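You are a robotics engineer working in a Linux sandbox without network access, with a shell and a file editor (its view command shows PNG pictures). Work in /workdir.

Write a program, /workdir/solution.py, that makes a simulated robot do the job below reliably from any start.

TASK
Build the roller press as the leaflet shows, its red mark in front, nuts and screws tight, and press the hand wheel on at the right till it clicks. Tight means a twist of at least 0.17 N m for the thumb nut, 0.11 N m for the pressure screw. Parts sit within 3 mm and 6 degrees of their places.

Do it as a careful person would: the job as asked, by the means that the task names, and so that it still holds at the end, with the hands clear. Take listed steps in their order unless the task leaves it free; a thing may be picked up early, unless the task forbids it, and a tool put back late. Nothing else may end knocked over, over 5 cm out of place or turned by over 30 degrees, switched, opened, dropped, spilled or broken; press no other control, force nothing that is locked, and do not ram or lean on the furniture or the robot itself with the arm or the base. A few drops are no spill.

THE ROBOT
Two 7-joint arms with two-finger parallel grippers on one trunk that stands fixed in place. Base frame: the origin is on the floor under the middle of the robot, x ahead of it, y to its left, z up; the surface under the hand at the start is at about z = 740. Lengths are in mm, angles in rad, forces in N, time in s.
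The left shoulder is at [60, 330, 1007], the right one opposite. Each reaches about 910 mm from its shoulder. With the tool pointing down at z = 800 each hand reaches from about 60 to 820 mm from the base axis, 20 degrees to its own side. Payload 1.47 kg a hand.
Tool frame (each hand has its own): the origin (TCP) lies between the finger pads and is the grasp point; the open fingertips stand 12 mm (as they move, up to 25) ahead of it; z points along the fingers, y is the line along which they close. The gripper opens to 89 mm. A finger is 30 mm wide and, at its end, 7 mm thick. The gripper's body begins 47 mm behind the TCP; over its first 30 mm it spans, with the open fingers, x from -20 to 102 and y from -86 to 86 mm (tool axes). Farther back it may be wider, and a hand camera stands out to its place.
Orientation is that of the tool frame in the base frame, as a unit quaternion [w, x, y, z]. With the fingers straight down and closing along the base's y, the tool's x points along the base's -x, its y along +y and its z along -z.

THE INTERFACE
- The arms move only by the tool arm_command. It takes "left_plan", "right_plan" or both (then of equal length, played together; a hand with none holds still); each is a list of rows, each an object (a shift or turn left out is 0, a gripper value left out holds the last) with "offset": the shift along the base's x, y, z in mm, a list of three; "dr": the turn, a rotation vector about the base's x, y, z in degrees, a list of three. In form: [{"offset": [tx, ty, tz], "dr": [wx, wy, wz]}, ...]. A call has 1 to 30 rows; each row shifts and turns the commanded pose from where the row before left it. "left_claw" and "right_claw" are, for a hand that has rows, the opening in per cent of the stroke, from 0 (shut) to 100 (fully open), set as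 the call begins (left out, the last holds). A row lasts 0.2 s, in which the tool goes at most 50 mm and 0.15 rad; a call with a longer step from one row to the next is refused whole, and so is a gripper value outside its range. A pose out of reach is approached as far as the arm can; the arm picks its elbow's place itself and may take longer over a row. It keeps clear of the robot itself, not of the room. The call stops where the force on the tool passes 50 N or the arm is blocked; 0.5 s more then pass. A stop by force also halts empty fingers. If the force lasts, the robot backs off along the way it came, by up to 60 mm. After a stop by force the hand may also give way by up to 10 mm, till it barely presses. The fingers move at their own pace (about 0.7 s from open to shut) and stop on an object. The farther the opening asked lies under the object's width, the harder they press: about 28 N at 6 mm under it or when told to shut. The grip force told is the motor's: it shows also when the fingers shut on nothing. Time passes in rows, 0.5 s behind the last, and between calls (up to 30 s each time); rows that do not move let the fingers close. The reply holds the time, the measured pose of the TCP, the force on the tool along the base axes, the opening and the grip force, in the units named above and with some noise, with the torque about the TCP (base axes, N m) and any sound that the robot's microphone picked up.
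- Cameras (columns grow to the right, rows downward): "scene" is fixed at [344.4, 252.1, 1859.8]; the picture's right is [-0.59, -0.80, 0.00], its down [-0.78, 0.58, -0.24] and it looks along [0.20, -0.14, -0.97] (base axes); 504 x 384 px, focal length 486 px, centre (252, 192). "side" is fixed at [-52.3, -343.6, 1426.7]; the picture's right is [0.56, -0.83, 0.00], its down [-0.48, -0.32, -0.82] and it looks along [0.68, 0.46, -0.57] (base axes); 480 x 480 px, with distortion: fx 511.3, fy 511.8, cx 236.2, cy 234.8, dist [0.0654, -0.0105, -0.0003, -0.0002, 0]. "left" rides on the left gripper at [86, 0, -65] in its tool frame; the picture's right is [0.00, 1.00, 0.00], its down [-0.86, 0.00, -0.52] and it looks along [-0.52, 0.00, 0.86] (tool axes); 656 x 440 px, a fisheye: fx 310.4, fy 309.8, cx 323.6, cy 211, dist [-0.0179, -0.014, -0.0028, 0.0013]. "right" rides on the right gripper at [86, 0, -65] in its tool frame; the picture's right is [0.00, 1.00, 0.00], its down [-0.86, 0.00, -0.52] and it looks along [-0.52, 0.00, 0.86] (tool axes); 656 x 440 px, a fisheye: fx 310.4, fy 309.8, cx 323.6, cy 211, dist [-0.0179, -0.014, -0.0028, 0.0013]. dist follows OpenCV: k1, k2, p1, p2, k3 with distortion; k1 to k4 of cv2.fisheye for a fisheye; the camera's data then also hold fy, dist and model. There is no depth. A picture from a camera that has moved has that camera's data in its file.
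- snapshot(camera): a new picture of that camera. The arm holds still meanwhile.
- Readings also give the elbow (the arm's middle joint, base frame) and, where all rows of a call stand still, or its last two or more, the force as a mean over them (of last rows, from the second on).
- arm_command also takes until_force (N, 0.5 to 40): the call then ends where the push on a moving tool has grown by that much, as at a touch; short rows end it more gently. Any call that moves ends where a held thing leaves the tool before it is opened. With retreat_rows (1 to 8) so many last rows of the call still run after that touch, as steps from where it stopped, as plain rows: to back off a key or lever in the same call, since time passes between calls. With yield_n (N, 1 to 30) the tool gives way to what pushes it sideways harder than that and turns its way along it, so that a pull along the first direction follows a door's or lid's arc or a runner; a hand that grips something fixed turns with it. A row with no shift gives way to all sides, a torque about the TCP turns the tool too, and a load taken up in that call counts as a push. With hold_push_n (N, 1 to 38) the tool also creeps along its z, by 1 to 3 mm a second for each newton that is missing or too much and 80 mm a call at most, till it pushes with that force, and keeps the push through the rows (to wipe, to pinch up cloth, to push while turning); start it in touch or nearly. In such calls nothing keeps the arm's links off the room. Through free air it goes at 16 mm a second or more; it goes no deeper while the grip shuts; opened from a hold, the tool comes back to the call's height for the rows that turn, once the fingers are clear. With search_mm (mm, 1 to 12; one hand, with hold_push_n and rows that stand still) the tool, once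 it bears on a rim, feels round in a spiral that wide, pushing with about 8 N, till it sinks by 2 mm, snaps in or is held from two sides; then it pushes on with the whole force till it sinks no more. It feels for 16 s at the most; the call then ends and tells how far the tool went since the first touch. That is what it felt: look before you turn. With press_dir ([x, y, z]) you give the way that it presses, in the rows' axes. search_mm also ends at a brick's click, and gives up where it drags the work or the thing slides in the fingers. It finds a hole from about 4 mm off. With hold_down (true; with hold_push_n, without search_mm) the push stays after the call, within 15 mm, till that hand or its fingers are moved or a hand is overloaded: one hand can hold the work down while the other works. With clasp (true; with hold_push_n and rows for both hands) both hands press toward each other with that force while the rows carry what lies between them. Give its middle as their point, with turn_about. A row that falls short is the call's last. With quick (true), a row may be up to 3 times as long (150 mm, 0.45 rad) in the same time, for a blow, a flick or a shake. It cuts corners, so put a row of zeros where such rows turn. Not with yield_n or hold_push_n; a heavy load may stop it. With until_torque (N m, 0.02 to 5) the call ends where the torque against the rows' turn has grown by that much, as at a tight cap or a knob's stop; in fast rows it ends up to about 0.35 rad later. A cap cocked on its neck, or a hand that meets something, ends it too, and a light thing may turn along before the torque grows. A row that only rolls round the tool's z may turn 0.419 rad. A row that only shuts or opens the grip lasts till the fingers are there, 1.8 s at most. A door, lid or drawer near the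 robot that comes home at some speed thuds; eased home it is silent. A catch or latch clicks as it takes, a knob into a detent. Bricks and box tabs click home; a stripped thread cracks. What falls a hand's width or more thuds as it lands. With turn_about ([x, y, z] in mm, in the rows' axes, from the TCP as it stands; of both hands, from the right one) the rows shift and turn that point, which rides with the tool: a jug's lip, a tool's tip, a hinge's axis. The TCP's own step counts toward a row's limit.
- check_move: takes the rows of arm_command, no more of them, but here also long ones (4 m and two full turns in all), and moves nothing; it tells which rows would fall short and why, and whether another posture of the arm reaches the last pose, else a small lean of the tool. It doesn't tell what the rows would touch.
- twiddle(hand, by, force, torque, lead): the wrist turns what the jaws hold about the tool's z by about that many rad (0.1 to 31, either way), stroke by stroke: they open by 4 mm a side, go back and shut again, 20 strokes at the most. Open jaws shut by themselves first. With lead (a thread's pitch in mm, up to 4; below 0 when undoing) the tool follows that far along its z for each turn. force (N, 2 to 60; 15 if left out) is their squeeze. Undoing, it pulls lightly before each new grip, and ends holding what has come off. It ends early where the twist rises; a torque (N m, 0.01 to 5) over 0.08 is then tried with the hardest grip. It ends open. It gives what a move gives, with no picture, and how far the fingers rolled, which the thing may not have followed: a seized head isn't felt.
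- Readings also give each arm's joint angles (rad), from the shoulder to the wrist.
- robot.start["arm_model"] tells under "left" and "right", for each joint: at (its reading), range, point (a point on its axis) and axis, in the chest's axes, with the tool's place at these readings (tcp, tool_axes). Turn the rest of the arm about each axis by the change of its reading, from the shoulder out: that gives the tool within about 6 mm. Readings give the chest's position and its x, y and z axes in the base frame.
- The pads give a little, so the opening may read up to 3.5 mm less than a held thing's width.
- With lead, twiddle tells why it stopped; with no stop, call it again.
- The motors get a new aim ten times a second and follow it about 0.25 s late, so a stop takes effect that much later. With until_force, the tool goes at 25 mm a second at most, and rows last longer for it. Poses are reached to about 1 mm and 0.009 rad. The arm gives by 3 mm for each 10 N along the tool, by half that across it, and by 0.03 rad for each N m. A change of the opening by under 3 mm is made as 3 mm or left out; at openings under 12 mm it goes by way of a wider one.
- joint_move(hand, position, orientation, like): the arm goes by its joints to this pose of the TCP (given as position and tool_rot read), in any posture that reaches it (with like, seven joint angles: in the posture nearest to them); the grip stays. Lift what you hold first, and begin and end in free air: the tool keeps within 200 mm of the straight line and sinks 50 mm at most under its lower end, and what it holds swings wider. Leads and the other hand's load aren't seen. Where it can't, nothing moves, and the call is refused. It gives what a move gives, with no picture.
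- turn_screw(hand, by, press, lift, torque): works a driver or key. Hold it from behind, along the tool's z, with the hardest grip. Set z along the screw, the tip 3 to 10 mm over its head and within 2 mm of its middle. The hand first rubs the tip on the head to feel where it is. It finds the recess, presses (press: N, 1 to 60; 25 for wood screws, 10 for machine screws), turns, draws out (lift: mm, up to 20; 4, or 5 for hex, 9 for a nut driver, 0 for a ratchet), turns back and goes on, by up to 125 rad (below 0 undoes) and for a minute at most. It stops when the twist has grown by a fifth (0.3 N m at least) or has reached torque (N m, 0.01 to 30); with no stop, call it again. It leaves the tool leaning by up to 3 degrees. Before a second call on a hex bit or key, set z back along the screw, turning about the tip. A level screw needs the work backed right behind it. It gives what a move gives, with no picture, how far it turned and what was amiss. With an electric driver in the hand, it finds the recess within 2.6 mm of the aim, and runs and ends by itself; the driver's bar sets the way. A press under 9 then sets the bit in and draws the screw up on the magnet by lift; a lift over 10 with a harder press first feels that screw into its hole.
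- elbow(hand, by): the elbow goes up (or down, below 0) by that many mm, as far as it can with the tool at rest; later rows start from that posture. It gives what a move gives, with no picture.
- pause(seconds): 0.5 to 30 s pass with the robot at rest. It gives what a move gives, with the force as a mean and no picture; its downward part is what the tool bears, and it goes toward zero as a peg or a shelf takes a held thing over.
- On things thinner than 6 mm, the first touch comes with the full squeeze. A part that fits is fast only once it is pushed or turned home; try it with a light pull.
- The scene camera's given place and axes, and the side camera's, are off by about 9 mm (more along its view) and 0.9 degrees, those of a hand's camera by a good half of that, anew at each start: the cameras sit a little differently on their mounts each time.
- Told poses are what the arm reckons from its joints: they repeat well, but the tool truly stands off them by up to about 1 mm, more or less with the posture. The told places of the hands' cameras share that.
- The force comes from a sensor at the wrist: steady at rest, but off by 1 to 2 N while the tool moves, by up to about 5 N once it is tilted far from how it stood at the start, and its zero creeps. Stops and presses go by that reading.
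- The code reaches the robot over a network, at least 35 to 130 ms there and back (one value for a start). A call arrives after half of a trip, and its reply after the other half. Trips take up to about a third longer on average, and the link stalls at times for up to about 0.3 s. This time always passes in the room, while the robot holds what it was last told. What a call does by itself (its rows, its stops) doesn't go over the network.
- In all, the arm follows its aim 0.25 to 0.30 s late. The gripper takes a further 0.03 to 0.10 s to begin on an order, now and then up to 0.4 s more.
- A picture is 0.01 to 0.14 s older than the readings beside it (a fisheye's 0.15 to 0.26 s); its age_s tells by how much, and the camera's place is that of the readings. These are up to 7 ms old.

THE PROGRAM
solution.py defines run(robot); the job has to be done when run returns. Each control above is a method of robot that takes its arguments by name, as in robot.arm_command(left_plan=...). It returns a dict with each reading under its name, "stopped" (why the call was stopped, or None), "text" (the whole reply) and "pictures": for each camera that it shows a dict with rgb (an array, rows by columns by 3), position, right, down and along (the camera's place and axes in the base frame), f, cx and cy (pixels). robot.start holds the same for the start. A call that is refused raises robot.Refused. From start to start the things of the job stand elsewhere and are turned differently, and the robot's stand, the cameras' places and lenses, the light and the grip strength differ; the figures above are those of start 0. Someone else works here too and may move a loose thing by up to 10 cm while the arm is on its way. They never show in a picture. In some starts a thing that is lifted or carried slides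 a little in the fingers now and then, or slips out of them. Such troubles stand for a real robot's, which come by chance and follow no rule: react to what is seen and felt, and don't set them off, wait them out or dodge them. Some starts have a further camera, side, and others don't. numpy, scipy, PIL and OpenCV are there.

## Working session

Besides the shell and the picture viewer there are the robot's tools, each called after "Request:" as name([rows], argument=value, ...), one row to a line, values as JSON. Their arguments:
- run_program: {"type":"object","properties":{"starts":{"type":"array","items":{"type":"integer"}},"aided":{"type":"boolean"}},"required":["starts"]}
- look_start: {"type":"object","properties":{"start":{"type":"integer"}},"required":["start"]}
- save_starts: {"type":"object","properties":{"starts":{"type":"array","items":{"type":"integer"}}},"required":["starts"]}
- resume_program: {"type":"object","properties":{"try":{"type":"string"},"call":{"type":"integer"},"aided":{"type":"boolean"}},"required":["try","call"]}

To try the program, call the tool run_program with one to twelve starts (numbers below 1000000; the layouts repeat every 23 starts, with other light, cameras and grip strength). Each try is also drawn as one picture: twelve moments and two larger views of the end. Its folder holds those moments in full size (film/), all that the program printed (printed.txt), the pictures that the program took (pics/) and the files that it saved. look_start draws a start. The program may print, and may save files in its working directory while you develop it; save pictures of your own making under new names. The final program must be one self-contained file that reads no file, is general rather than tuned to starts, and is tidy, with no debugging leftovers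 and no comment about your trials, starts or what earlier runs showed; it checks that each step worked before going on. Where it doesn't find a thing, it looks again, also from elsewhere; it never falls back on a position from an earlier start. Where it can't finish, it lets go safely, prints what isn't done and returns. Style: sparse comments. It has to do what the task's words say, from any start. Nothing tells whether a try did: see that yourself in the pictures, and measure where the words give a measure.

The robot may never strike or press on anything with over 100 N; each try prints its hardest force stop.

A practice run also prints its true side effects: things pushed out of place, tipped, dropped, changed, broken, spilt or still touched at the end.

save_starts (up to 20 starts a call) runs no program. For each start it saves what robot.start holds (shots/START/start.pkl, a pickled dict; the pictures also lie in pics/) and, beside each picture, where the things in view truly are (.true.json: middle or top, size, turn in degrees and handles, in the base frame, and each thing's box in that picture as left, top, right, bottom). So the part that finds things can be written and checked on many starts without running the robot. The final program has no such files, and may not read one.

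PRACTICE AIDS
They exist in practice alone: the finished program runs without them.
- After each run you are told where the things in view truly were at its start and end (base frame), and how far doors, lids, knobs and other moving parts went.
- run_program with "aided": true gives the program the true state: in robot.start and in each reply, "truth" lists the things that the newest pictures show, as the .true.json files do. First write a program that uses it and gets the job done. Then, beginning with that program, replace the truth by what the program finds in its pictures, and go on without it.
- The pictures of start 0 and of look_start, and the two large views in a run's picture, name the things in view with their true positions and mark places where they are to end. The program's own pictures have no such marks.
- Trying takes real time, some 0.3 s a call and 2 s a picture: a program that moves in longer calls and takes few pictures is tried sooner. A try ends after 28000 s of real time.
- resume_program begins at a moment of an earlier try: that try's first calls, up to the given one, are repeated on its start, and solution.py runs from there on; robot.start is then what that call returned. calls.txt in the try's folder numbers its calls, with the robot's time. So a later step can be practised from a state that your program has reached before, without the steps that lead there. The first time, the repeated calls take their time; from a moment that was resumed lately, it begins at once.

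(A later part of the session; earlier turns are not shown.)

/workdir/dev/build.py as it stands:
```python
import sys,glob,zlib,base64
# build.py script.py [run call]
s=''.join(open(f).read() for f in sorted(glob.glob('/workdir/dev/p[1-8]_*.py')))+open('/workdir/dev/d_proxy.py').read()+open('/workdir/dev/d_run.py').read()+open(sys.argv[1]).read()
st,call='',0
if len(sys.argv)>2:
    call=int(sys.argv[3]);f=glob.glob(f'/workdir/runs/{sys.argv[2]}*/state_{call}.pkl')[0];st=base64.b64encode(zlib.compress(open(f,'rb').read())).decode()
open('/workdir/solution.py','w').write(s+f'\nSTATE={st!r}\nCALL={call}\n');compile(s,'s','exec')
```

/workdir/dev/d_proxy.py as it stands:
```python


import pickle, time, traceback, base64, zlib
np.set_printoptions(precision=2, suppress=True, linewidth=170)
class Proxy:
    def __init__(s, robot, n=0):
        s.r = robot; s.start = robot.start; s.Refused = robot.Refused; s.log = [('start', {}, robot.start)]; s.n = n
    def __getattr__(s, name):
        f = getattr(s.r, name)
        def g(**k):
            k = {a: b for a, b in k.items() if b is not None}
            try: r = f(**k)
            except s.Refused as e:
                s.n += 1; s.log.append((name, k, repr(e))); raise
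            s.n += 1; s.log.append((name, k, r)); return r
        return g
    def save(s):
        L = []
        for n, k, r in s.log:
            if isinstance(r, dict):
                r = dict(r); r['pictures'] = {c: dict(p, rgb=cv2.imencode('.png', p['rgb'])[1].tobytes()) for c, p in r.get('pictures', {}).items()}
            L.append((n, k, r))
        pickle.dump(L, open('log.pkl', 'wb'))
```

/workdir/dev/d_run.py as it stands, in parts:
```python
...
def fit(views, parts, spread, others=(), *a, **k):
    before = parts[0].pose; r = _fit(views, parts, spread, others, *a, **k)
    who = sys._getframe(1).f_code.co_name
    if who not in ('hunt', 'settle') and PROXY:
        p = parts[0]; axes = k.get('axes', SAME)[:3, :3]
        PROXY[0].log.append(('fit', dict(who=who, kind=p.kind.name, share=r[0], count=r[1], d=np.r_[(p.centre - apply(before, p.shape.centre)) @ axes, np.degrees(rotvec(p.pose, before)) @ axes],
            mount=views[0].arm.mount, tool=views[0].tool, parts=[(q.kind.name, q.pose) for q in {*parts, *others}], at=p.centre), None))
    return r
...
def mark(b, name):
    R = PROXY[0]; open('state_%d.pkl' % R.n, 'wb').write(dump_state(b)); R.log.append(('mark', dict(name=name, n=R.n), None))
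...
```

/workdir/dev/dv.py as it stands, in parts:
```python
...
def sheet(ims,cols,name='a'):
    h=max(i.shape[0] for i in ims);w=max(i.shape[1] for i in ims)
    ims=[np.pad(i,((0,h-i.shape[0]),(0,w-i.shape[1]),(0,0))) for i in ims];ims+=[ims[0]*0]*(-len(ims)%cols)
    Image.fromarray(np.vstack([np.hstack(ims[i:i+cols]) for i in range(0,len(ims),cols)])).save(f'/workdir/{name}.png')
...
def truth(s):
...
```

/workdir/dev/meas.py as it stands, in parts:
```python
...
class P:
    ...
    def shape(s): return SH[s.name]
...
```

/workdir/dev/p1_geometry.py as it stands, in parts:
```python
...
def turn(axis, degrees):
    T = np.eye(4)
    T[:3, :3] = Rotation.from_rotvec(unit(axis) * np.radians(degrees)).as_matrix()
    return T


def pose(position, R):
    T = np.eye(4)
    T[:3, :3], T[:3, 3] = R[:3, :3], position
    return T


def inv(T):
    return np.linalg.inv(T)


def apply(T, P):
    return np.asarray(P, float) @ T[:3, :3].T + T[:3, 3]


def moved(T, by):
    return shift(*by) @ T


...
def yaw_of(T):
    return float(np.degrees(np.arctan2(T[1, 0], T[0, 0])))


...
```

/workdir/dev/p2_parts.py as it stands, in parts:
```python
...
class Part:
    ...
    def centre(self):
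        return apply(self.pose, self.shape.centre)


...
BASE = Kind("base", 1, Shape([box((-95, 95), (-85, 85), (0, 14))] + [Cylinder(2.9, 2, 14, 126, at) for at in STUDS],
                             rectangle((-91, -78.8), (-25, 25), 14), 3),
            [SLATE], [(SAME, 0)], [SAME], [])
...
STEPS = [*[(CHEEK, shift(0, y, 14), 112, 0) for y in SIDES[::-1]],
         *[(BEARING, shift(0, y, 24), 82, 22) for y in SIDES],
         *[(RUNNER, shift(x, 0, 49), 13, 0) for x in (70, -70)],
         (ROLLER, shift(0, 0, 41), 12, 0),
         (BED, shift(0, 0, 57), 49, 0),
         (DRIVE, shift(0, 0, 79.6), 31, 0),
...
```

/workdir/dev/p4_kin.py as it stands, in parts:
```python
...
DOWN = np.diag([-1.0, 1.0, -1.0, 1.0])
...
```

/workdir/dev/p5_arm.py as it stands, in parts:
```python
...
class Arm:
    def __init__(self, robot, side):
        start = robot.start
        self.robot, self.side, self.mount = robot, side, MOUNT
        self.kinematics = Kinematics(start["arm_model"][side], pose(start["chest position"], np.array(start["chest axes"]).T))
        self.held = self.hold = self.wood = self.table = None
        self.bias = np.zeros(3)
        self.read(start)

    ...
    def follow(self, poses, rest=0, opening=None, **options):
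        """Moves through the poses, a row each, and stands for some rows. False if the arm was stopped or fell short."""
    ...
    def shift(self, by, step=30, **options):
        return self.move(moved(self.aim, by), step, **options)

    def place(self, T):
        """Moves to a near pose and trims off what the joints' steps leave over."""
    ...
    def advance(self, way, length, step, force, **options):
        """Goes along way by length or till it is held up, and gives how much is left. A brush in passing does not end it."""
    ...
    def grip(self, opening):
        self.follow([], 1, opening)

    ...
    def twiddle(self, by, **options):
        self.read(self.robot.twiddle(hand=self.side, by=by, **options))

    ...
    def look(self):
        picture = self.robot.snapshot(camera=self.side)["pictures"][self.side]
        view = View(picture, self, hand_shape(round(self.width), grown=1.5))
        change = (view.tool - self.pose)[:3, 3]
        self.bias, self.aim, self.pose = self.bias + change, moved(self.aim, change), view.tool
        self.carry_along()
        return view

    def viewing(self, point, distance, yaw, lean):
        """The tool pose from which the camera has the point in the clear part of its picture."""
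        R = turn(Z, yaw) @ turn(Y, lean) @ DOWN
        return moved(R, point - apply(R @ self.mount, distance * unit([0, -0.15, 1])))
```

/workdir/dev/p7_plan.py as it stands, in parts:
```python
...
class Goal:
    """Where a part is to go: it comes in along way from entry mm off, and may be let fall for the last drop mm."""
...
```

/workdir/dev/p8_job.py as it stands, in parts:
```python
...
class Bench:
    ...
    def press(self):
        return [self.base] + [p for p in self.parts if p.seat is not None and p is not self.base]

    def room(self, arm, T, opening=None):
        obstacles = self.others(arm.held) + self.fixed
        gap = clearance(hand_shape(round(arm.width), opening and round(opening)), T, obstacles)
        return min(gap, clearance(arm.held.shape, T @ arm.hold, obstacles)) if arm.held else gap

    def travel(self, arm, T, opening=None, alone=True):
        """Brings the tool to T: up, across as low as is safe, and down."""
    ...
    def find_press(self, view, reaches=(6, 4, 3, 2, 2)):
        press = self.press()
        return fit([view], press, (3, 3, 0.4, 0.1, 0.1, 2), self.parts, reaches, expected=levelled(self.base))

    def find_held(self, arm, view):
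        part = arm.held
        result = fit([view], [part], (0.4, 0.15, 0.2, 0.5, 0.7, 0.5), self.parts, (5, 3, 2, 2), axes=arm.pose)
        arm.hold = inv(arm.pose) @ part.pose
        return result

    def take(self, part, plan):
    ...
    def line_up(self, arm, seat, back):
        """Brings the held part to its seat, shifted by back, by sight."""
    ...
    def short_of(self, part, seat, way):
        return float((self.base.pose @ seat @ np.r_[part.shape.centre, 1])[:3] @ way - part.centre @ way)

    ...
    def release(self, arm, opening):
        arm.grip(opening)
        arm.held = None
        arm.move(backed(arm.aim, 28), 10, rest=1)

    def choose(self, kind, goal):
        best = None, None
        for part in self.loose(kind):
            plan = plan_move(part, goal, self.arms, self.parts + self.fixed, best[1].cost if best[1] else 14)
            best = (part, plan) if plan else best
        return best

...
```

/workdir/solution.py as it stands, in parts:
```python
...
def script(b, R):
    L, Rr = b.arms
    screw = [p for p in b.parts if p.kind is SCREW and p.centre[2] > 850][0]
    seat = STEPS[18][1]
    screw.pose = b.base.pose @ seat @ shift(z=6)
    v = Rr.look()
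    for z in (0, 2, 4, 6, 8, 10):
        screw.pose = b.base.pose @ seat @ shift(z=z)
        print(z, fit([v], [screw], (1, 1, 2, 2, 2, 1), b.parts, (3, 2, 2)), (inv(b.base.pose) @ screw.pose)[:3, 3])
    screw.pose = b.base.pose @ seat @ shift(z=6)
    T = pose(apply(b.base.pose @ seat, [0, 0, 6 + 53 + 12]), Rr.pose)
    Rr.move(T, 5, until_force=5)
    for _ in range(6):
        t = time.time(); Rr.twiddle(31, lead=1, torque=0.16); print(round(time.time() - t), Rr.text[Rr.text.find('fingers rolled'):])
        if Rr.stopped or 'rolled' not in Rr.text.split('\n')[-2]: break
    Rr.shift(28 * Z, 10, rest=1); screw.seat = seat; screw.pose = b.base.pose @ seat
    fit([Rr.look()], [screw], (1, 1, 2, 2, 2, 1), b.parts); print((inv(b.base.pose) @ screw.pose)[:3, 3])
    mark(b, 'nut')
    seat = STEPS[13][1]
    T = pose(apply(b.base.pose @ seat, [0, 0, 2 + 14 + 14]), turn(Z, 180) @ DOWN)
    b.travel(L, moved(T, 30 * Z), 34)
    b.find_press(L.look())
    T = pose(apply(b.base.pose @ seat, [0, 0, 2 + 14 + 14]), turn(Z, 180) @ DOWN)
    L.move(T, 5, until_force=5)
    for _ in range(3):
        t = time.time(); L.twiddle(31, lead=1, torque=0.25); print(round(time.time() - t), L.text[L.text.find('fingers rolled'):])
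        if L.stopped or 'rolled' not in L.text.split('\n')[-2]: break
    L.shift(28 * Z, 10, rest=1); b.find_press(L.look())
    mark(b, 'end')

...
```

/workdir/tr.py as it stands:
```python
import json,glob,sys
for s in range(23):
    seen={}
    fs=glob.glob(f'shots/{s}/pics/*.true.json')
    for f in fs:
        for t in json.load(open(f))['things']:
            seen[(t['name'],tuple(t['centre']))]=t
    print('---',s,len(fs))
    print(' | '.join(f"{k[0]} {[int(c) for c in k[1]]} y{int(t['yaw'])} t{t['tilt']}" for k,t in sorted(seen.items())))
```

```bash
cd /workdir/runs; for d in 009_* 010_*; do echo $d $(stat -c '%y' $d/log.pkl | cut -c12-19) $(stat -c '%y' $d/film.png | cut -c12-19) $(tail -1 $d/printed.txt | cut -c1-60) $(tail -1 $d/calls.txt); done; cd ../dev; cat > s2.py <<'E'
def tr(b, R, arm):
    r = R.snapshot(camera=arm.side)
    for t in r.get('truth', []):
        if any(w in t['name'] for w in ('screw', 'wheel', 'drive', 'base')): print({k: v for k, v in t.items() if k != 'box'})
def script(b, R):
    L, Rr = b.arms
    kind, seat, entry, drop = STEPS[19]
    way = b.base.pose[:3, 1]
    goal = Goal(b.base.pose @ seat, entry, drop, way)
    part, plan = b.choose(kind, goal); arm = plan.arm
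    print(arm.side, plan.take, plan.leave)
    b.take(part, plan)
    T = b.base.pose @ shift(0, 63, 108) @ turn(Z, -90) @ DOWN
    print(b.room(L, T, 89), T[:3, 0])
    b.travel(L, moved(T, 60 * Z), 89); b.find_press(L.look())
    T = b.base.pose @ shift(0, 63, 108) @ turn(Z, -90) @ DOWN
    L.place(moved(T, 30 * Z)); L.advance(-Z, 30, 3, 5); L.grip(76)
    b.travel(arm, moved(plan.leave, -way * 32), alone=False)
    mark(b, 'near')
    b.line_up(arm, seat, -way * 23)
    tr(b, R, arm)
    mark(b, 'before')
    arm.advance(way, 30, 1, 4); print(b.short_of(part, seat, way))
    mark(b, 'touch')
    for _ in range(7):
        arm.shift(way * 1.5, rest=2)
    tr(b, R, arm); b.find_held(arm, arm.look())
    mark(b, 'end')
E
python build.py s2.py 019 312
```

```text
009_start12 03:54:22 00:00:00 23 49.2 s arm_command
009_start13 03:54:22 00:00:00 23 48.7 s arm_command
009_start9 03:54:20 00:00:00 23 47.7 s arm_command
010_start0 03:55:43 00:00:00 23 52.2 s arm_command
010_start19 03:55:43 00:00:00 23 49.7 s arm_command
010_start5 03:55:42 00:00:00 23 51.7 s arm_command
010_start6 03:55:42 00:00:00 23 49.1 s arm_command
010_start8 03:55:53 00:00:00 23 49.2 s arm_command
```

Request:
resume_program(try="019_start18", call=312, aided=true)

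```text
start 18: the program ran to its end; ended at 959 s after 29 calls; force stops 0; side effects: mini cheek0 is still touched; mini bridge0 is still touched; mini wheel is still touched; picture: runs/020_start18/film.png
truly, at the start (base frame, mm): press base middle [605.0, 130.0, 809.0], turned -90.0 degrees; bed roller middle [667.0, -75.0, 762.0], turned -180.0 degrees; drive roller middle [732.0, -88.0, 762.0], turned -180.0 degrees; side cheek middle [660.0, 265.0, 792.0], turned -90.0 degrees; thin runner middle [608.0, -75.0, 754.0], turned -180.0 degrees; brass bearing middle [479.0, 544.0, 758.0], turned -47.0 degrees; brass bearing middle [493.0, 406.0, 758.0], turned -90.0 degrees; red bridge middle [600.0, -210.0, 757.0], turned -90.0 degrees; side cheek middle [660.0, 327.0, 792.0], turned -90.0 degrees; thin runner middle [558.0, -75.0, 754.0], turned -180.0 degrees; brass bearing middle [476.0, 353.0, 758.0], turned -50.0 degrees; brass bearing middle [493.0, 474.0, 758.0], turned -90.0 degrees; red bridge middle [600.0, -265.0, 757.0], turned -90.0 degrees; sliding bed middle [646.0, 493.0, 762.0], turned 163.0 degrees; thumb nut middle [490.0, 5.0, 753.0], turned -90.0 degrees; thumb nut middle [490.0, -48.0, 753.0], turned -90.0 degrees
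truly, at the end (base frame, mm): press base middle [605.0, 130.0, 809.0], turned -90.0 degrees; bed roller middle [605.0, 131.0, 787.0], turned 179.0 degrees; drive roller middle [606.0, 119.0, 825.0], turned 179.0 degrees; side cheek middle [606.0, 193.0, 806.0], turned -91.0 degrees; thin runner middle [535.0, 131.0, 795.0], turned -1.0 degrees; brass bearing middle [606.0, 193.0, 782.0], turned -91.0 degrees; brass bearing middle [605.0, 68.0, 830.0], turned -90.0 degrees; red bridge middle [606.0, 193.0, 857.0], turned -91.0 degrees; side cheek middle [604.0, 68.0, 806.0], turned -90.0 degrees; thin runner middle [675.0, 130.0, 795.0], turned 179.0 degrees; brass bearing middle [604.0, 67.0, 782.0], turned -90.0 degrees; brass bearing middle [606.0, 194.0, 830.0], turned -91.0 degrees; red bridge middle [604.0, 67.0, 857.0], turned 91.0 degrees; sliding bed middle [606.0, 130.0, 814.0], turned -91.0 degrees; thumb nut middle [634.0, 193.0, 869.0], turned -122.0 degrees; thumb nut middle [490.0, -48.0, 753.0], turned -90.0 degrees
right [[ 0.   1.   0.  -0. ]
 [ 1.  -0.  -0.   6. ]
 [-0.   0.  -1.   9.7]
 [ 0.   0.   0.   1. ]] [[ -0.01  -1.    -0.   603.37]
 [ -1.     0.01  -0.    28.23]
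 [  0.    -0.    -1.   834.56]
 [  0.     0.     0.     1.  ]]
-6.925731855144576 [ 0.01  1.   -0.  ]
{'name': 'press base', 'centre': [605.0, 130.0, 809.0], 'size': [170.0, 190.0, 126.0], 'yaw': -90.0, 'tilt': 0, 'foot_top_z': [746.0, 872.0]}
{'name': 'drive roller', 'centre': [606.0, 117.0, 825.0], 'size': [32.0, 32.0, 181.0], 'yaw': 179.0, 'tilt': 90, 'foot_top_z': [807.0, 842.0]}
-0.028086174590690405
{'name': 'press base', 'centre': [605.0, 130.0, 809.0], 'size': [170.0, 190.0, 126.0], 'yaw': -90.0, 'tilt': 0, 'foot_top_z': [746.0, 872.0]}
{'name': 'drive roller', 'centre': [606.0, 119.0, 825.0], 'size': [32.0, 32.0, 181.0], 'yaw': 179.0, 'tilt': 90, 'foot_top_z': [807.0, 842.0]}
real 183 calls 341
```

```bash
cd /workdir/dev; OMP_NUM_THREADS=1 python tr.py 020 | cut -c1-300;  OMP_NUM_THREADS=1 python tr.py 020 0 999 1.2 >/dev/null
```

```text
313 l 15  | 399.6 479.2 1020.0 w32.9 F 1 0 0
314 r 21 claw=100.0 | 716.5 -247.5 834.2 w88.9 F 0 -0 1
     take hand wheel 0.79/351 0.11 1.43 -0.05 -0.00 -0.00 -0.12
316 r 1  | 716.8 -245.8 818.4 w88.9 F 0 -0 1
317 r 6 until_f=8 | 716.7 -245.8 793.2 w88.9 F 0 -0 1
318 r 1 claw=76.7 | 716.7 -245.8 793.1 w75.2 F -0 -0 1
319 r 4  | 717.0 -245.3 818.2 w75.2 F 0 -0 -1
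320 r 20  | 400.2 -480.7 1019.7 w75.2 F 0 -0 -0
321 l 15 claw=100.0 | 604.6 192.5 912.5 w88.9 F 1 0 0
     find_press base 0.65/2576 0.43 -0.82 0.67 0.05 0.09 0.12
323 l 3  | 605.7 192.3 883.2 w88.9 F 1 -0 1
324 l 11 until_f=5 | 605.5 192.2 853.2 w88.9 F 1 -0 0
325 l 1 claw=85.7 | 605.6 192.1 853.3 w84.0 F -1 -0 1
326 r 26  | 603.6 -2.9 834.6 w75.2 F 0 -0 -0
== near @ 326
     find_held hand wheel 0.63/290 -0.50 0.63 -0.24 0.00 0.34 0.02
     find_press base 0.74/106 -1.07 2.83 0.44 0.02 0.08 -0.85
328 r 1  | 603.1 6.3 834.6 w75.2 F 0 -0 -1
329 r 1  | 601.8 6.2 835.3 w75.2 F 0 -0 -1
== before @ 330
331 r 30 until_f=4 | 601.8 29.3 834.6 w75.2 F -0 -2 -2 row 27 
332 r 7 until_f=4 | 602.1 29.3 834.6 w75.2 F 0 -1 -2 row 6 
== touch @ 332
333 r 3  | 602.3 29.4 834.6 w75.2 F -0 -4 -1
334 r 3  | 602.7 29.2 834.6 w75.2 F -0 -5 -1
335 r 3  | 603.4 29.7 834.8 w75.2 F -0 -8 -1
336 r 3  | 603.9 29.8 834.6 w75.2 F -2 -10 0
337 r 3  | 604.1 29.7 834.4 w75.2 F -3 -12 0
338 r 3  | 604.1 29.8 834.3 w75.2 F -3 -14 1
339 r 3  | 604.3 30.0 834.1 w75.2 F -4 -16 1
     find_held hand wheel 0.81/289 0.24 0.34 -0.21 0.00 0.07 -0.02
== end @ 341
```

```bash
cd /workdir/dev; cat > s2.py <<'E'
def script(b, R):
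    L, arm = b.arms
    kind, seat, entry, drop = STEPS[19]
    way = b.base.pose[:3, 1]; part = arm.held
    for f in (20, 26, 32, 38):
        arm.press(way, f, 3); print(f, b.short_of(part, seat, way), arm.text[arm.text.find('chest axes'):][60:])
        if 'click' in arm.text: break
    arm.shift(-way * 6, 2, rest=2)
    b.release(arm, 89)
    r = R.snapshot(camera='right'); print([t['name'] for t in r['truth']])
    L.grip(89); L.shift(60 * Z)
    part.pose = b.base.pose @ seat
    b.travel(arm, arm.viewing(part.centre + [0, 10, 0], 200, 180, 0)); v = arm.look(); b.find_press(v)
    part.pose = b.base.pose @ seat; print(fit([v], [part], (2, 3, 2, 1, 1, 1), b.parts), (inv(b.base.pose) @ part.pose)[:3, 3])
    r = R.snapshot(camera='right'); print([(t['name'], t['centre'], t['size']) for t in r['truth'] if 'wheel' in t['name'] or 'screw' in t['name']])
    mark(b, 'end')
E
cp ../a.png ../b.png; python build.py s2.py 020 341
```

```text
(no output)
```

Request:
resume_program(try="020_start18", call=341, aided=true)

```text
start 18: the program ran to its end; ended at 976 s after 13 calls; force stops 0; side effects: none; picture: runs/021_start18/film.png
truly, at the start (base frame, mm): press base middle [605.0, 130.0, 809.0], turned -90.0 degrees; bed roller middle [667.0, -75.0, 762.0], turned -180.0 degrees; drive roller middle [732.0, -88.0, 762.0], turned -180.0 degrees; side cheek middle [660.0, 265.0, 792.0], turned -90.0 degrees; thin runner middle [608.0, -75.0, 754.0], turned -180.0 degrees; brass bearing middle [479.0, 544.0, 758.0], turned -47.0 degrees; brass bearing middle [493.0, 406.0, 758.0], turned -90.0 degrees; red bridge middle [600.0, -210.0, 757.0], turned -90.0 degrees; side cheek middle [660.0, 327.0, 792.0], turned -90.0 degrees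; thin runner middle [558.0, -75.0, 754.0], turned -180.0 degrees; brass bearing middle [476.0, 353.0, 758.0], turned -50.0 degrees; brass bearing middle [493.0, 474.0, 758.0], turned -90.0 degrees; red bridge middle [600.0, -265.0, 757.0], turned -90.0 degrees; sliding bed middle [646.0, 493.0, 762.0], turned 163.0 degrees; thumb nut middle [490.0, 5.0, 753.0], turned -90.0 degrees; thumb nut middle [490.0, -48.0, 753.0], turned -90.0 degrees
truly, at the end (base frame, mm): press base middle [607.0, 135.0, 809.0], turned -90.0 degrees; bed roller middle [606.0, 136.0, 787.0], turned 179.0 degrees; drive roller middle [607.0, 124.0, 825.0], turned 179.0 degrees; side cheek middle [607.0, 199.0, 806.0], turned -91.0 degrees; thin runner middle [537.0, 136.0, 795.0], turned -1.0 degrees; brass bearing middle [606.0, 73.0, 830.0], turned -90.0 degrees; red bridge middle [607.0, 198.0, 857.0], turned -91.0 degrees; side cheek middle [606.0, 73.0, 806.0], turned -90.0 degrees; thin runner middle [677.0, 135.0, 795.0], turned 179.0 degrees; brass bearing middle [605.0, 73.0, 782.0], turned -90.0 degrees; brass bearing middle [607.0, 199.0, 830.0], turned -91.0 degrees; red bridge middle [606.0, 72.0, 857.0], turned 90.0 degrees; sliding bed middle [607.0, 135.0, 814.0], turned -91.0 degrees; thumb nut middle [636.0, 198.0, 869.0], turned -121.0 degrees; thumb nut middle [492.0, -43.0, 753.0], turned -90.0 degrees; pressure screw middle [492.0, -210.0, 772.0], turned -90.0 degrees
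20 -0.9812476986974872 2, -0.0004, 1.0]]
26 -2.431490509487787 2, -0.0005, 1.0]]
heard: snap
32 -4.309474418647611 2, -0.0006, 1.0]]
38 -9.775706043300275 2, -0.0006, 1.0]]
['press base', 'bed roller', 'drive roller', 'side cheek', 'thin runner', 'brass bearing', 'red bridge', 'side cheek', 'thin runner', 'brass bearing', 'brass bearing', 'red bridge', 'sliding bed', 'thumb nut', 'thumb nut', 'pressure screw']
(0.8017079110838254, 137) [ -0.03 -94.21  78.46]
[('pressure screw', [492.0, -210.0, 772.0], [28.0, 28.0, 53.0])]
real 75 calls 354
```

```bash
cd /workdir/dev; OMP_NUM_THREADS=1 python tr.py 021 | cut -c1-200;  OMP_NUM_THREADS=1 python tr.py 021 0 999 1.2 >/dev/null; python -c "
from PIL import Image
a=Image.open('/workdir/a.png');b=Image.open('/workdir/b.png');c=Image.new('RGB',(1440,432));c.paste(b.crop((960,0,1440,432)),(0,0));c.paste(b.crop((0,432,480,864)) if b.size[1]>432 else b.crop((1440,0,1920,432)),(480,0));c.paste(a.crop((0,0,480,432)),(960,0));c.save('/workdir/a.png')"
```

```text
342 r 3 hold_pu=20 | 604.4 30.3 834.0 w75.2 F -7 -20 4
343 r 3 hold_pu=26 | 604.8 31.8 834.2 w75.2 F -8 -25 4 heard: snap
344 r 3 hold_pu=32 | 605.8 33.7 834.1 w75.2 F -9 -29 6
345 r 3 hold_pu=38 | 607.4 39.1 833.7 w75.6 F -9 -33 5
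346 r 5  | 606.5 39.0 833.7 w75.6 F -4 -23 3
347 r 1 claw=100.0 | 605.9 47.9 835.3 w88.5 F -2 -12 2
348 r 4  | 602.3 53.9 863.4 w88.9 F 1 -0 1
350 l 1 claw=100.0 | 607.3 197.8 852.2 w88.9 F 0 0 0
351 l 3  | 604.9 192.7 912.6 w88.9 F 1 0 0
352 r 19  | 595.9 48.3 957.6 w88.5 F 0 -0 1
     find_press base 0.64/2340 2.16 3.75 -0.35 0.00 -0.18 0.85
     script hand wheel 0.80/137 -0.01 1.79 -1.14 0.15 -0.00 -0.15
== end @ 354
```

View /workdir/a.png

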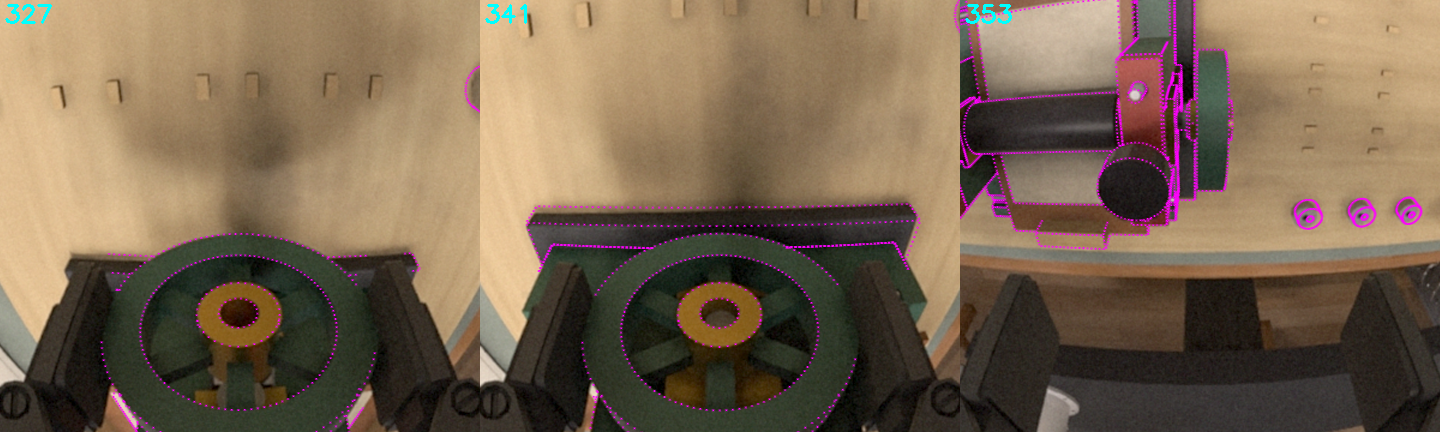

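```bash
cd /workdir/dev; cat > s2.py <<'E'
def script(b, R):
    L = b.arms[0]
    for seat, h, ts, w in ((STEPS[13][1], 28, (0.25, 0.35, 0.5, 0.7, 1.0), 34), (STEPS[18][1], 66, (0.16, 0.25, 0.35, 0.5, 0.8), 40)):
        T = pose(apply(b.base.pose @ seat, [0, 0, h]), turn(Z, 180) @ DOWN)
        b.travel(L, moved(T, 30 * Z), w); L.place(T)
        for t in ts:
            L.twiddle(1.5, lead=1, torque=t); print(t, L.text[L.text.find('fingers rolled'):].replace('\n', ' '))
        L.shift(30 * Z)
E
python build.py s2.py 019 312; cat > pl.py <<'E'
from dv import *
ims=[]
for s in map(int,sys.argv[1:]):
    im=np.full((300,520,3),255,'u1')
    px=lambda P:np.c_[(650-P[:,1])*.5,(900-P[:,0])*.5].astype('i4')
    for p in truth(s):
        for sol in p.shape.solids: cv2.polylines(im,[cv2.convexHull(px(apply(p.pose,sol.ends.reshape(-1,3))))],1,(0,0,0))
        if p.kind is BASE:
            cv2.circle(im,tuple(px(p.centre[None])[0].tolist()),64,(255,0,0));cv2.circle(im,tuple(px(apply(p.pose,[[-85,0,0]]))[0].tolist()),5,(255,0,0),-1);cv2.putText(im,'%d %s'%(s,p.centre[:2]),(4,20),0,.6,(0,0,0))
    ims.append(im)
sheet(ims,3)
E
python pl.py 5 9 12 13 14 18
```

```text
(no output)
```

Request:
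resume_program(try="019_start18", call=312)

```text
start 18: the program ran to its end; ended at 1046 s after 18 calls; force stops 0; side effects: none; picture: runs/022_start18/film.png
truly, at the start (base frame, mm): press base middle [605.0, 130.0, 809.0], turned -90.0 degrees; bed roller middle [667.0, -75.0, 762.0], turned -180.0 degrees; drive roller middle [732.0, -88.0, 762.0], turned -180.0 degrees; side cheek middle [660.0, 265.0, 792.0], turned -90.0 degrees; thin runner middle [608.0, -75.0, 754.0], turned -180.0 degrees; brass bearing middle [479.0, 544.0, 758.0], turned -47.0 degrees; brass bearing middle [493.0, 406.0, 758.0], turned -90.0 degrees; red bridge middle [600.0, -210.0, 757.0], turned -90.0 degrees; side cheek middle [660.0, 327.0, 792.0], turned -90.0 degrees; thin runner middle [558.0, -75.0, 754.0], turned -180.0 degrees; brass bearing middle [476.0, 353.0, 758.0], turned -50.0 degrees; brass bearing middle [493.0, 474.0, 758.0], turned -90.0 degrees; red bridge middle [600.0, -265.0, 757.0], turned -90.0 degrees; sliding bed middle [646.0, 493.0, 762.0], turned 163.0 degrees; thumb nut middle [490.0, 5.0, 753.0], turned -90.0 degrees; thumb nut middle [490.0, -48.0, 753.0], turned -90.0 degrees
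truly, at the end (base frame, mm): press base middle [605.0, 130.0, 809.0], turned -90.0 degrees; bed roller middle [605.0, 130.0, 787.0], turned 179.0 degrees; drive roller middle [606.0, 117.0, 825.0], turned 179.0 degrees; side cheek middle [606.0, 193.0, 806.0], turned -91.0 degrees; thin runner middle [535.0, 130.0, 795.0], turned 0.0 degrees; brass bearing middle [605.0, 67.0, 830.0], turned -90.0 degrees; red bridge middle [606.0, 193.0, 857.0], turned -91.0 degrees; side cheek middle [605.0, 67.0, 806.0], turned -90.0 degrees; thin runner middle [675.0, 130.0, 795.0], turned 180.0 degrees; brass bearing middle [604.0, 67.0, 782.0], turned -90.0 degrees; brass bearing middle [606.0, 193.0, 830.0], turned -91.0 degrees; red bridge middle [604.0, 67.0, 857.0], turned 88.0 degrees; sliding bed middle [606.0, 130.0, 814.0], turned -91.0 degrees; thumb nut middle [634.0, 193.0, 869.0], turned -127.0 degrees; thumb nut middle [490.0, -48.0, 753.0], turned -90.0 degrees; pressure screw middle [490.0, -215.0, 772.0], turned -90.0 degrees
0.25 fingers rolled: 1.501 strokes: 2
0.35 fingers rolled: 1.501 strokes: 2
0.5 fingers rolled: 1.501 strokes: 2
0.7 fingers rolled: 1.501 strokes: 2
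1.0 fingers rolled: 1.501 strokes: 2
0.16 fingers rolled: 0.017 strokes: 2 stopped: the twist at the wrist rose to the torque asked for
0.25 fingers rolled: 0.017 strokes: 2 stopped: the twist at the wrist rose to the torque asked for
0.35 fingers rolled: 0.122 strokes: 2 stopped: the twist at the wrist rose to the torque asked for
0.5 fingers rolled: 0.384 strokes: 2 stopped: the twist at the wrist rose to the torque asked for
0.8 fingers rolled: 1.501 strokes: 2
real 320 calls 330
```

View /workdir/a.png

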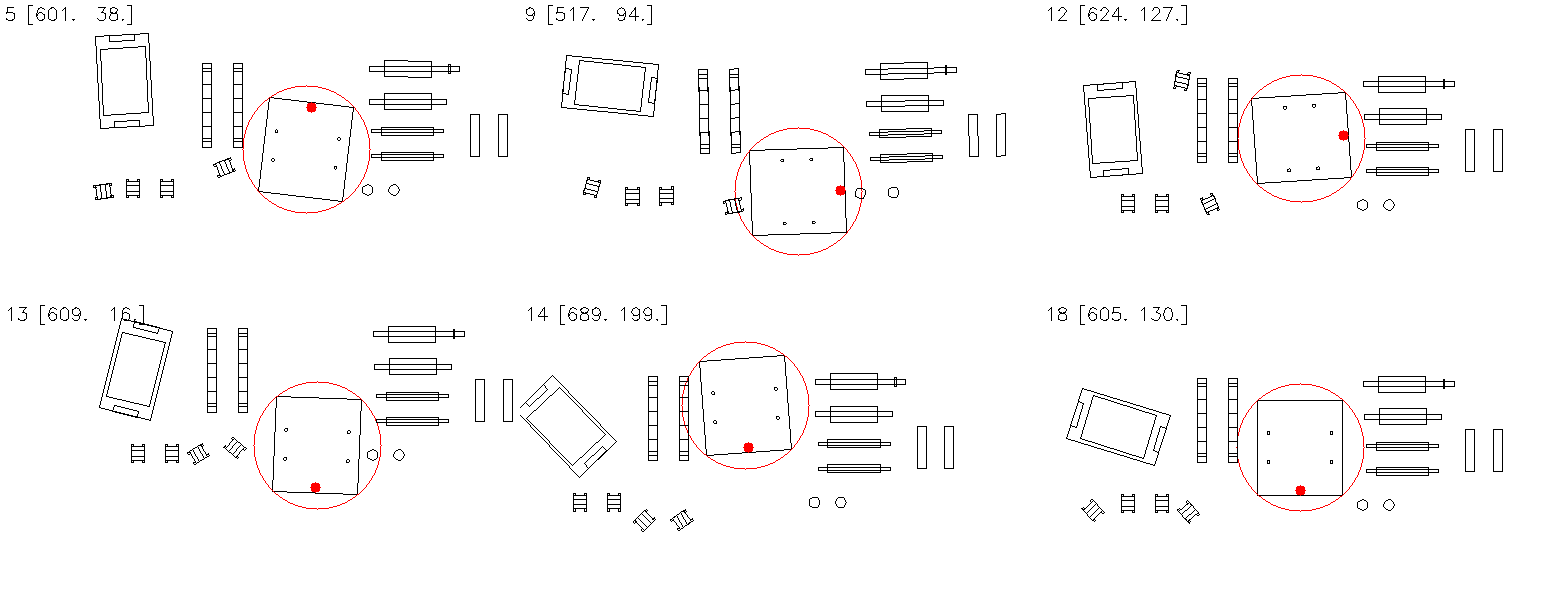

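```bash
cd /workdir/dev; cat > s2.py <<'E'
def script(b, R):
    L = b.arms[0]
    for seat, h, ts, w in ((STEPS[13][1], 27, (0.25, 0.35), 34), (STEPS[18][1], 66, (), 40)):
        T = pose(apply(b.base.pose @ seat, [0, 0, h]), turn(Z, 180) @ DOWN)
        b.travel(L, moved(T, 30 * Z), w); L.place(T)
        L.grip(0); out = []
        for i in range(12):
            L.follow([L.aim @ turn(Z, 1 + 2 * (i > 5))], 1); out.append('%.0f:%.2f' % (yaw_of(L.pose), L.moment[2]))
        print(*out, L.force, L.text[L.text.find('left_finger'):][:25])
        L.grip(w)
        for t in ts:
            L.twiddle(1.0, lead=1, torque=t, force=60); print(t, L.text[L.text.find('fingers rolled'):].replace('\n', ' '))
        L.shift(30 * Z)
E
python build.py s2.py 019 312
```

```text
(no output)
```

Request:
resume_program(try="019_start18", call=312)

```text
start 18: the program ran to its end; ended at 960 s after 38 calls; force stops 0; side effects: none; picture: runs/023_start18/film.png
truly, at the start (base frame, mm): press base middle [605.0, 130.0, 809.0], turned -90.0 degrees; bed roller middle [667.0, -75.0, 762.0], turned -180.0 degrees; drive roller middle [732.0, -88.0, 762.0], turned -180.0 degrees; side cheek middle [660.0, 265.0, 792.0], turned -90.0 degrees; thin runner middle [608.0, -75.0, 754.0], turned -180.0 degrees; brass bearing middle [479.0, 544.0, 758.0], turned -47.0 degrees; brass bearing middle [493.0, 406.0, 758.0], turned -90.0 degrees; red bridge middle [600.0, -210.0, 757.0], turned -90.0 degrees; side cheek middle [660.0, 327.0, 792.0], turned -90.0 degrees; thin runner middle [558.0, -75.0, 754.0], turned -180.0 degrees; brass bearing middle [476.0, 353.0, 758.0], turned -50.0 degrees; brass bearing middle [493.0, 474.0, 758.0], turned -90.0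 degrees; red bridge middle [600.0, -265.0, 757.0], turned -90.0 degrees; sliding bed middle [646.0, 493.0, 762.0], turned 163.0 degrees; thumb nut middle [490.0, 5.0, 753.0], turned -90.0 degrees; thumb nut middle [490.0, -48.0, 753.0], turned -90.0 degrees
truly, at the end (base frame, mm): press base middle [605.0, 130.0, 809.0], turned -90.0 degrees; bed roller middle [605.0, 130.0, 787.0], turned 179.0 degrees; drive roller middle [606.0, 117.0, 825.0], turned 179.0 degrees; side cheek middle [606.0, 192.0, 806.0], turned -91.0 degrees; thin runner middle [535.0, 130.0, 795.0], turned 0.0 degrees; brass bearing middle [605.0, 67.0, 830.0], turned -90.0 degrees; red bridge middle [606.0, 193.0, 857.0], turned -91.0 degrees; side cheek middle [605.0, 67.0, 806.0], turned -90.0 degrees; thin runner middle [675.0, 129.0, 795.0], turned 180.0 degrees; brass bearing middle [604.0, 67.0, 782.0], turned -90.0 degrees; brass bearing middle [606.0, 193.0, 830.0], turned -91.0 degrees; red bridge middle [604.0, 67.0, 857.0], turned 89.0 degrees; sliding bed middle [606.0, 130.0, 814.0], turned -91.0 degrees; thumb nut middle [634.0, 193.0, 869.0], turned -126.0 degrees; thumb nut middle [490.0, -48.0, 753.0], turned -90.0 degrees; pressure screw middle [490.0, -215.0, 772.0], turned -90.0 degrees
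-1:0.11 -2:0.15 -3:0.19 -4:0.17 -4:0.15 -6:0.10 -9:0.16 -12:0.15 -15:0.10 -18:0.10 -21:0.17 -24:0.16 [1.6 3.4 0.1] left_finger_force: 27.5
l
0.25 fingers rolled: 0.995 strokes: 1
0.35 fingers rolled: 0.995 strokes: 1
-1:0.01 -2:0.02 -3:0.19 -3:0.28 -4:0.42 -5:0.45 -8:0.52 -11:0.51 -14:0.45 -17:0.41 -20:0.39 -23:0.33 [0.5 2.5 0.7] left_finger_force: 28.3
l
real 148 calls 350
```

```bash
cd /workdir/dev; cat > s2.py <<'E'
def nut(R):
    r = R.snapshot(camera='left')
    return [(t['yaw']) for t in r['truth'] if 'nut' in t['name'] and t['centre'][2] > 800]
def script(b, R):
    L = b.arms[0]; seat = STEPS[13][1]
    for h, yaw, n in ((32, 180, 16), (25.6, 180, 16), (18, 185, 10), (8, 185, 10)):
        T = pose(apply(b.base.pose @ seat, [0, 0, h]), turn(Z, yaw) @ DOWN)
        if h == 32: b.travel(L, moved(T, 30 * Z), 34)
        L.place(T); L.follow([], 2); z = L.moment[2]; y0 = nut(R)
        L.grip(0); out = []
        for i in range(n):
            L.follow([L.aim @ turn(Z, 1)], 1); out.append('%.2f' % (L.moment[2] - z))
        print(h, z, *out, L.force, L.width, y0, nut(R))
        L.grip(34)
    L.shift(50 * Z)
E
python build.py s2.py 019 312
```

```text
(no output)
```

Request:
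resume_program(try="019_start18", call=312, aided=true)

```text
start 18: the program ran to its end; ended at 984 s after 84 calls; force stops 0; side effects: none; picture: runs/024_start18/film.png
truly, at the start (base frame, mm): press base middle [605.0, 130.0, 809.0], turned -90.0 degrees; bed roller middle [667.0, -75.0, 762.0], turned -180.0 degrees; drive roller middle [732.0, -88.0, 762.0], turned -180.0 degrees; side cheek middle [660.0, 265.0, 792.0], turned -90.0 degrees; thin runner middle [608.0, -75.0, 754.0], turned -180.0 degrees; brass bearing middle [479.0, 544.0, 758.0], turned -47.0 degrees; brass bearing middle [493.0, 406.0, 758.0], turned -90.0 degrees; red bridge middle [600.0, -210.0, 757.0], turned -90.0 degrees; side cheek middle [660.0, 327.0, 792.0], turned -90.0 degrees; thin runner middle [558.0, -75.0, 754.0], turned -180.0 degrees; brass bearing middle [476.0, 353.0, 758.0], turned -50.0 degrees; brass bearing middle [493.0, 474.0, 758.0], turned -90.0 degrees; red bridge middle [600.0, -265.0, 757.0], turned -90.0 degrees; sliding bed middle [646.0, 493.0, 762.0], turned 163.0 degrees; thumb nut middle [490.0, 5.0, 753.0], turned -90.0 degrees; thumb nut middle [490.0, -48.0, 753.0], turned -90.0 degrees
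truly, at the end (base frame, mm): press base middle [605.0, 130.0, 809.0], turned -90.0 degrees; bed roller middle [605.0, 130.0, 787.0], turned 179.0 degrees; drive roller middle [606.0, 116.0, 825.0], turned 179.0 degrees; side cheek middle [606.0, 192.0, 806.0], turned -91.0 degrees; thin runner middle [535.0, 130.0, 795.0], turned -1.0 degrees; brass bearing middle [606.0, 192.0, 782.0], turned -91.0 degrees; brass bearing middle [605.0, 67.0, 830.0], turned -90.0 degrees; red bridge middle [606.0, 193.0, 857.0], turned -91.0 degrees; side cheek middle [605.0, 67.0, 806.0], turned -90.0 degrees; thin runner middle [675.0, 129.0, 795.0], turned 180.0 degrees; brass bearing middle [604.0, 67.0, 782.0], turned -90.0 degrees; brass bearing middle [606.0, 192.0, 830.0], turned -91.0 degrees; red bridge middle [604.0, 67.0, 857.0], turned 91.0 degrees; sliding bed middle [606.0, 129.0, 814.0], turned -91.0 degrees; thumb nut middle [634.0, 193.0, 869.0], turned -140.0 degrees; thumb nut middle [490.0, -48.0, 753.0], turned -90.0 degrees
32 0.0 0.16 0.15 0.20 0.14 0.21 0.16 0.17 0.14 0.14 0.21 0.13 0.11 0.15 -0.07 0.13 0.02 [0.7 0.5 0.6] 22.0 [-122.0] [-125.0]
25.6 0.0 0.12 0.14 0.10 0.14 0.12 0.06 0.11 0.12 0.13 0.16 0.17 0.18 0.21 0.25 0.25 0.27 [0.4 3.  0.4] 21.7 [-125.0] [-136.0]
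18 -0.01 0.06 0.15 0.11 0.15 0.20 0.14 0.08 0.20 0.21 0.09 [-2.   2.8  1.6] 21.7 [-136.0] [-138.0]
8 0.0 -0.08 0.06 0.13 0.09 0.14 0.14 0.18 0.16 0.27 0.34 [0.4 2.3 0.2] 21.3 [-138.0] [-140.0]
real 259 calls 396
```

```bash
cd /workdir/dev; cat > s2.py <<'E'
def nut(R):
    r = R.snapshot(camera='left')
    return [(t['yaw']) for t in r['truth'] if 'nut' in t['name'] and t['centre'][2] > 800]
def script(b, R):
    L = b.arms[0]; seat = STEPS[13][1]
    for h, yaw, n in ((25.6, 200, 36), (28.5, 200, 26)):
        T = pose(apply(b.base.pose @ seat, [0, 0, h]), turn(Z, yaw) @ DOWN)
        if h == 25.6: b.travel(L, moved(T, 30 * Z), 34); b.find_press(L.look()); T = pose(apply(b.base.pose @ seat, [0, 0, h]), turn(Z, yaw) @ DOWN)
        L.place(T); L.follow([], 2); z = L.moment[2]; y0 = nut(R)
        L.grip(0); out = []
        for i in range(n):
            L.follow([L.aim @ turn(Z, 2)], 0); out.append('%.2f/%.1f' % (L.moment[2] - z, L.width - 20))
            if i % 9 == 8: out.append(str(nut(R)) + '\n')
        print(h, L.pose[:3, 3], y0, *out, L.force, nut(R))
        L.grip(34)
    L.shift(50 * Z)
E
python build.py s2.py 019 312
```

```text
(no output)
```

Request:
resume_program(try="019_start18", call=312, aided=true)

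```text
start 18: the program ran to its end; ended at 974 s after 84 calls; force stops 0; side effects: none; picture: runs/025_start18/film.png
truly, at the start (base frame, mm): press base middle [605.0, 130.0, 809.0], turned -90.0 degrees; bed roller middle [667.0, -75.0, 762.0], turned -180.0 degrees; drive roller middle [732.0, -88.0, 762.0], turned -180.0 degrees; side cheek middle [660.0, 265.0, 792.0], turned -90.0 degrees; thin runner middle [608.0, -75.0, 754.0], turned -180.0 degrees; brass bearing middle [479.0, 544.0, 758.0], turned -47.0 degrees; brass bearing middle [493.0, 406.0, 758.0], turned -90.0 degrees; red bridge middle [600.0, -210.0, 757.0], turned -90.0 degrees; side cheek middle [660.0, 327.0, 792.0], turned -90.0 degrees; thin runner middle [558.0, -75.0, 754.0], turned -180.0 degrees; brass bearing middle [476.0, 353.0, 758.0], turned -50.0 degrees; brass bearing middle [493.0, 474.0, 758.0], turned -90.0 degrees; red bridge middle [600.0, -265.0, 757.0], turned -90.0 degrees; sliding bed middle [646.0, 493.0, 762.0], turned 163.0 degrees; thumb nut middle [490.0, 5.0, 753.0], turned -90.0 degrees; thumb nut middle [490.0, -48.0, 753.0], turned -90.0 degrees
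truly, at the end (base frame, mm): press base middle [605.0, 130.0, 809.0], turned -90.0 degrees; bed roller middle [605.0, 130.0, 787.0], turned 179.0 degrees; drive roller middle [606.0, 117.0, 825.0], turned 180.0 degrees; side cheek middle [606.0, 193.0, 806.0], turned -91.0 degrees; thin runner middle [535.0, 130.0, 795.0], turned 0.0 degrees; brass bearing middle [605.0, 67.0, 830.0], turned -90.0 degrees; red bridge middle [606.0, 193.0, 857.0], turned -91.0 degrees; side cheek middle [605.0, 67.0, 806.0], turned -90.0 degrees; thin runner middle [675.0, 129.0, 795.0], turned 180.0 degrees; brass bearing middle [604.0, 67.0, 782.0], turned -90.0 degrees; brass bearing middle [606.0, 193.0, 830.0], turned -91.0 degrees; red bridge middle [604.0, 67.0, 857.0], turned 91.0 degrees; sliding bed middle [606.0, 130.0, 814.0], turned -91.0 degrees; thumb nut middle [634.0, 193.0, 869.0], turned -139.0 degrees; thumb nut middle [490.0, -48.0, 753.0], turned -90.0 degrees; pressure screw middle [490.0, -215.0, 772.0], turned -90.0 degrees
25.6 [633.99 193.79 887.51] [-122.0] 0.18/2.0 0.16/2.0 0.12/1.7 0.14/1.7 0.18/1.7 0.15/2.0 0.20/2.0 0.21/2.0 0.18/2.0 [-124.0]
 0.16/2.0 0.19/2.0 0.15/1.7 0.08/1.7 0.15/1.7 0.20/1.7 0.25/1.7 0.26/1.7 0.31/1.7 [-135.0]
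 0.49/1.7 0.52/2.0 0.45/2.0 0.48/2.0 0.48/2.0 0.34/2.0 0.20/1.7 0.26/1.7 0.22/1.7 [-137.0]
 0.19/2.0 0.22/2.0 0.22/2.0 0.20/2.0 0.18/2.0 0.17/1.7 0.20/1.7 0.25/2.0 0.25/2.0 [-137.0]
 [-0.1  2.9  1. ] [-137.0]
28.5 [634.69 192.69 891.11] [-137.0] 0.15/2.0 0.16/2.0 0.16/2.0 0.17/2.0 0.15/2.0 0.17/2.0 0.15/2.0 0.18/2.0 0.07/2.0 [-137.0]
 0.16/2.0 0.18/1.7 0.16/2.0 0.22/2.0 0.22/2.0 0.17/2.0 0.20/2.0 0.18/2.0 0.17/2.0 [-138.0]
 0.18/1.7 0.20/2.0 0.20/2.0 0.20/2.0 0.19/2.0 0.18/2.0 0.14/2.0 0.14/2.0 [ 0.8 -0.2  0. ] [-139.0]
real 244 calls 396
```

```bash
cd /workdir/dev; cat > s2.py <<'E'
def nut(R):
    r = R.snapshot(camera='left')
    return [int(t['yaw']) for t in r['truth'] if 'nut' in t['name'] and t['centre'][2] > 800]
def script(b, R):
    L = b.arms[0]; seat = STEPS[13][1]; h = 28
    T = pose(apply(b.base.pose @ seat, [0, 0, h]), turn(Z, 200) @ DOWN)
    b.travel(L, moved(T, 30 * Z), 34); b.find_press(L.look()); T = pose(apply(b.base.pose @ seat, [0, 0, h]), turn(Z, 200) @ DOWN)
    L.place(T); L.follow([], 2); z = L.moment[2]
    L.grip(0)
    for d, n in ((-3, 14), (3, 26)):
        out = []
        for i in range(n):
            L.follow([L.aim @ turn(Z, d)], 0); out.append('%.2f%s' % (L.moment[2] - z, nut(R)))
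        print(*out, L.force, L.moment)
    L.grip(34)
    L.shift(50 * Z)
E
python build.py s2.py 019 312
```

```text
(no output)
```

Request:
resume_program(try="019_start18", call=312, aided=true)

```text
start 18: the program ran to its end; ended at 947 s after 87 calls; force stops 0; side effects: none; picture: runs/026_start18/film.png
truly, at the start (base frame, mm): press base middle [605.0, 130.0, 809.0], turned -90.0 degrees; bed roller middle [667.0, -75.0, 762.0], turned -180.0 degrees; drive roller middle [732.0, -88.0, 762.0], turned -180.0 degrees; side cheek middle [660.0, 265.0, 792.0], turned -90.0 degrees; thin runner middle [608.0, -75.0, 754.0], turned -180.0 degrees; brass bearing middle [479.0, 544.0, 758.0], turned -47.0 degrees; brass bearing middle [493.0, 406.0, 758.0], turned -90.0 degrees; red bridge middle [600.0, -210.0, 757.0], turned -90.0 degrees; side cheek middle [660.0, 327.0, 792.0], turned -90.0 degrees; thin runner middle [558.0, -75.0, 754.0], turned -180.0 degrees; brass bearing middle [476.0, 353.0, 758.0], turned -50.0 degrees; brass bearing middle [493.0, 474.0, 758.0], turned -90.0 degrees; red bridge middle [600.0, -265.0, 757.0], turned -90.0 degrees; sliding bed middle [646.0, 493.0, 762.0], turned 163.0 degrees; thumb nut middle [490.0, 5.0, 753.0], turned -90.0 degrees; thumb nut middle [490.0, -48.0, 753.0], turned -90.0 degrees
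truly, at the end (base frame, mm): press base middle [605.0, 130.0, 809.0], turned -90.0 degrees; bed roller middle [605.0, 130.0, 787.0], turned 179.0 degrees; drive roller middle [606.0, 117.0, 825.0], turned 179.0 degrees; side cheek middle [606.0, 192.0, 806.0], turned -91.0 degrees; thin runner middle [535.0, 130.0, 795.0], turned 0.0 degrees; brass bearing middle [605.0, 67.0, 830.0], turned -90.0 degrees; red bridge middle [606.0, 192.0, 857.0], turned -91.0 degrees; side cheek middle [605.0, 67.0, 806.0], turned -90.0 degrees; thin runner middle [675.0, 129.0, 795.0], turned 180.0 degrees; brass bearing middle [604.0, 67.0, 782.0], turned -90.0 degrees; brass bearing middle [606.0, 192.0, 830.0], turned -91.0 degrees; red bridge middle [604.0, 67.0, 857.0], turned 92.0 degrees; sliding bed middle [606.0, 129.0, 814.0], turned -91.0 degrees; thumb nut middle [634.0, 193.0, 869.0], turned -124.0 degrees; thumb nut middle [490.0, -48.0, 753.0], turned -90.0 degrees; pressure screw middle [490.0, -215.0, 772.0], turned -90.0 degrees
-0.13[-120] -0.11[-117] -0.11[-114] -0.04[-111] -0.04[-108] -0.04[-105] -0.04[-102] -0.03[-99] -0.03[-96] -0.02[-93] -0.01[-90] -0.03[-87] -0.02[-84] -0.02[-81] [-1.   2.9  1.1] [-0.02  0.08 -0.02]
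0.02[-84] 0.02[-87] 0.01[-90] 0.02[-93] 0.02[-96] 0.04[-99] 0.04[-102] 0.05[-105] 0.06[-107] 0.07[-110] 0.08[-113] 0.10[-116] 0.13[-116] 0.16[-117] 0.12[-118] 0.16[-119] 0.18[-120] 0.19[-122] 0.18[-123] 0.16[-123] 0.17[-123] 0.17[-123] 0.19[-124] 0.22[-124] 0.11[-124] 0.15[-124] [1.2 2.9 0.3] [0.03 0.19 0.15]
real 201 calls 399
```

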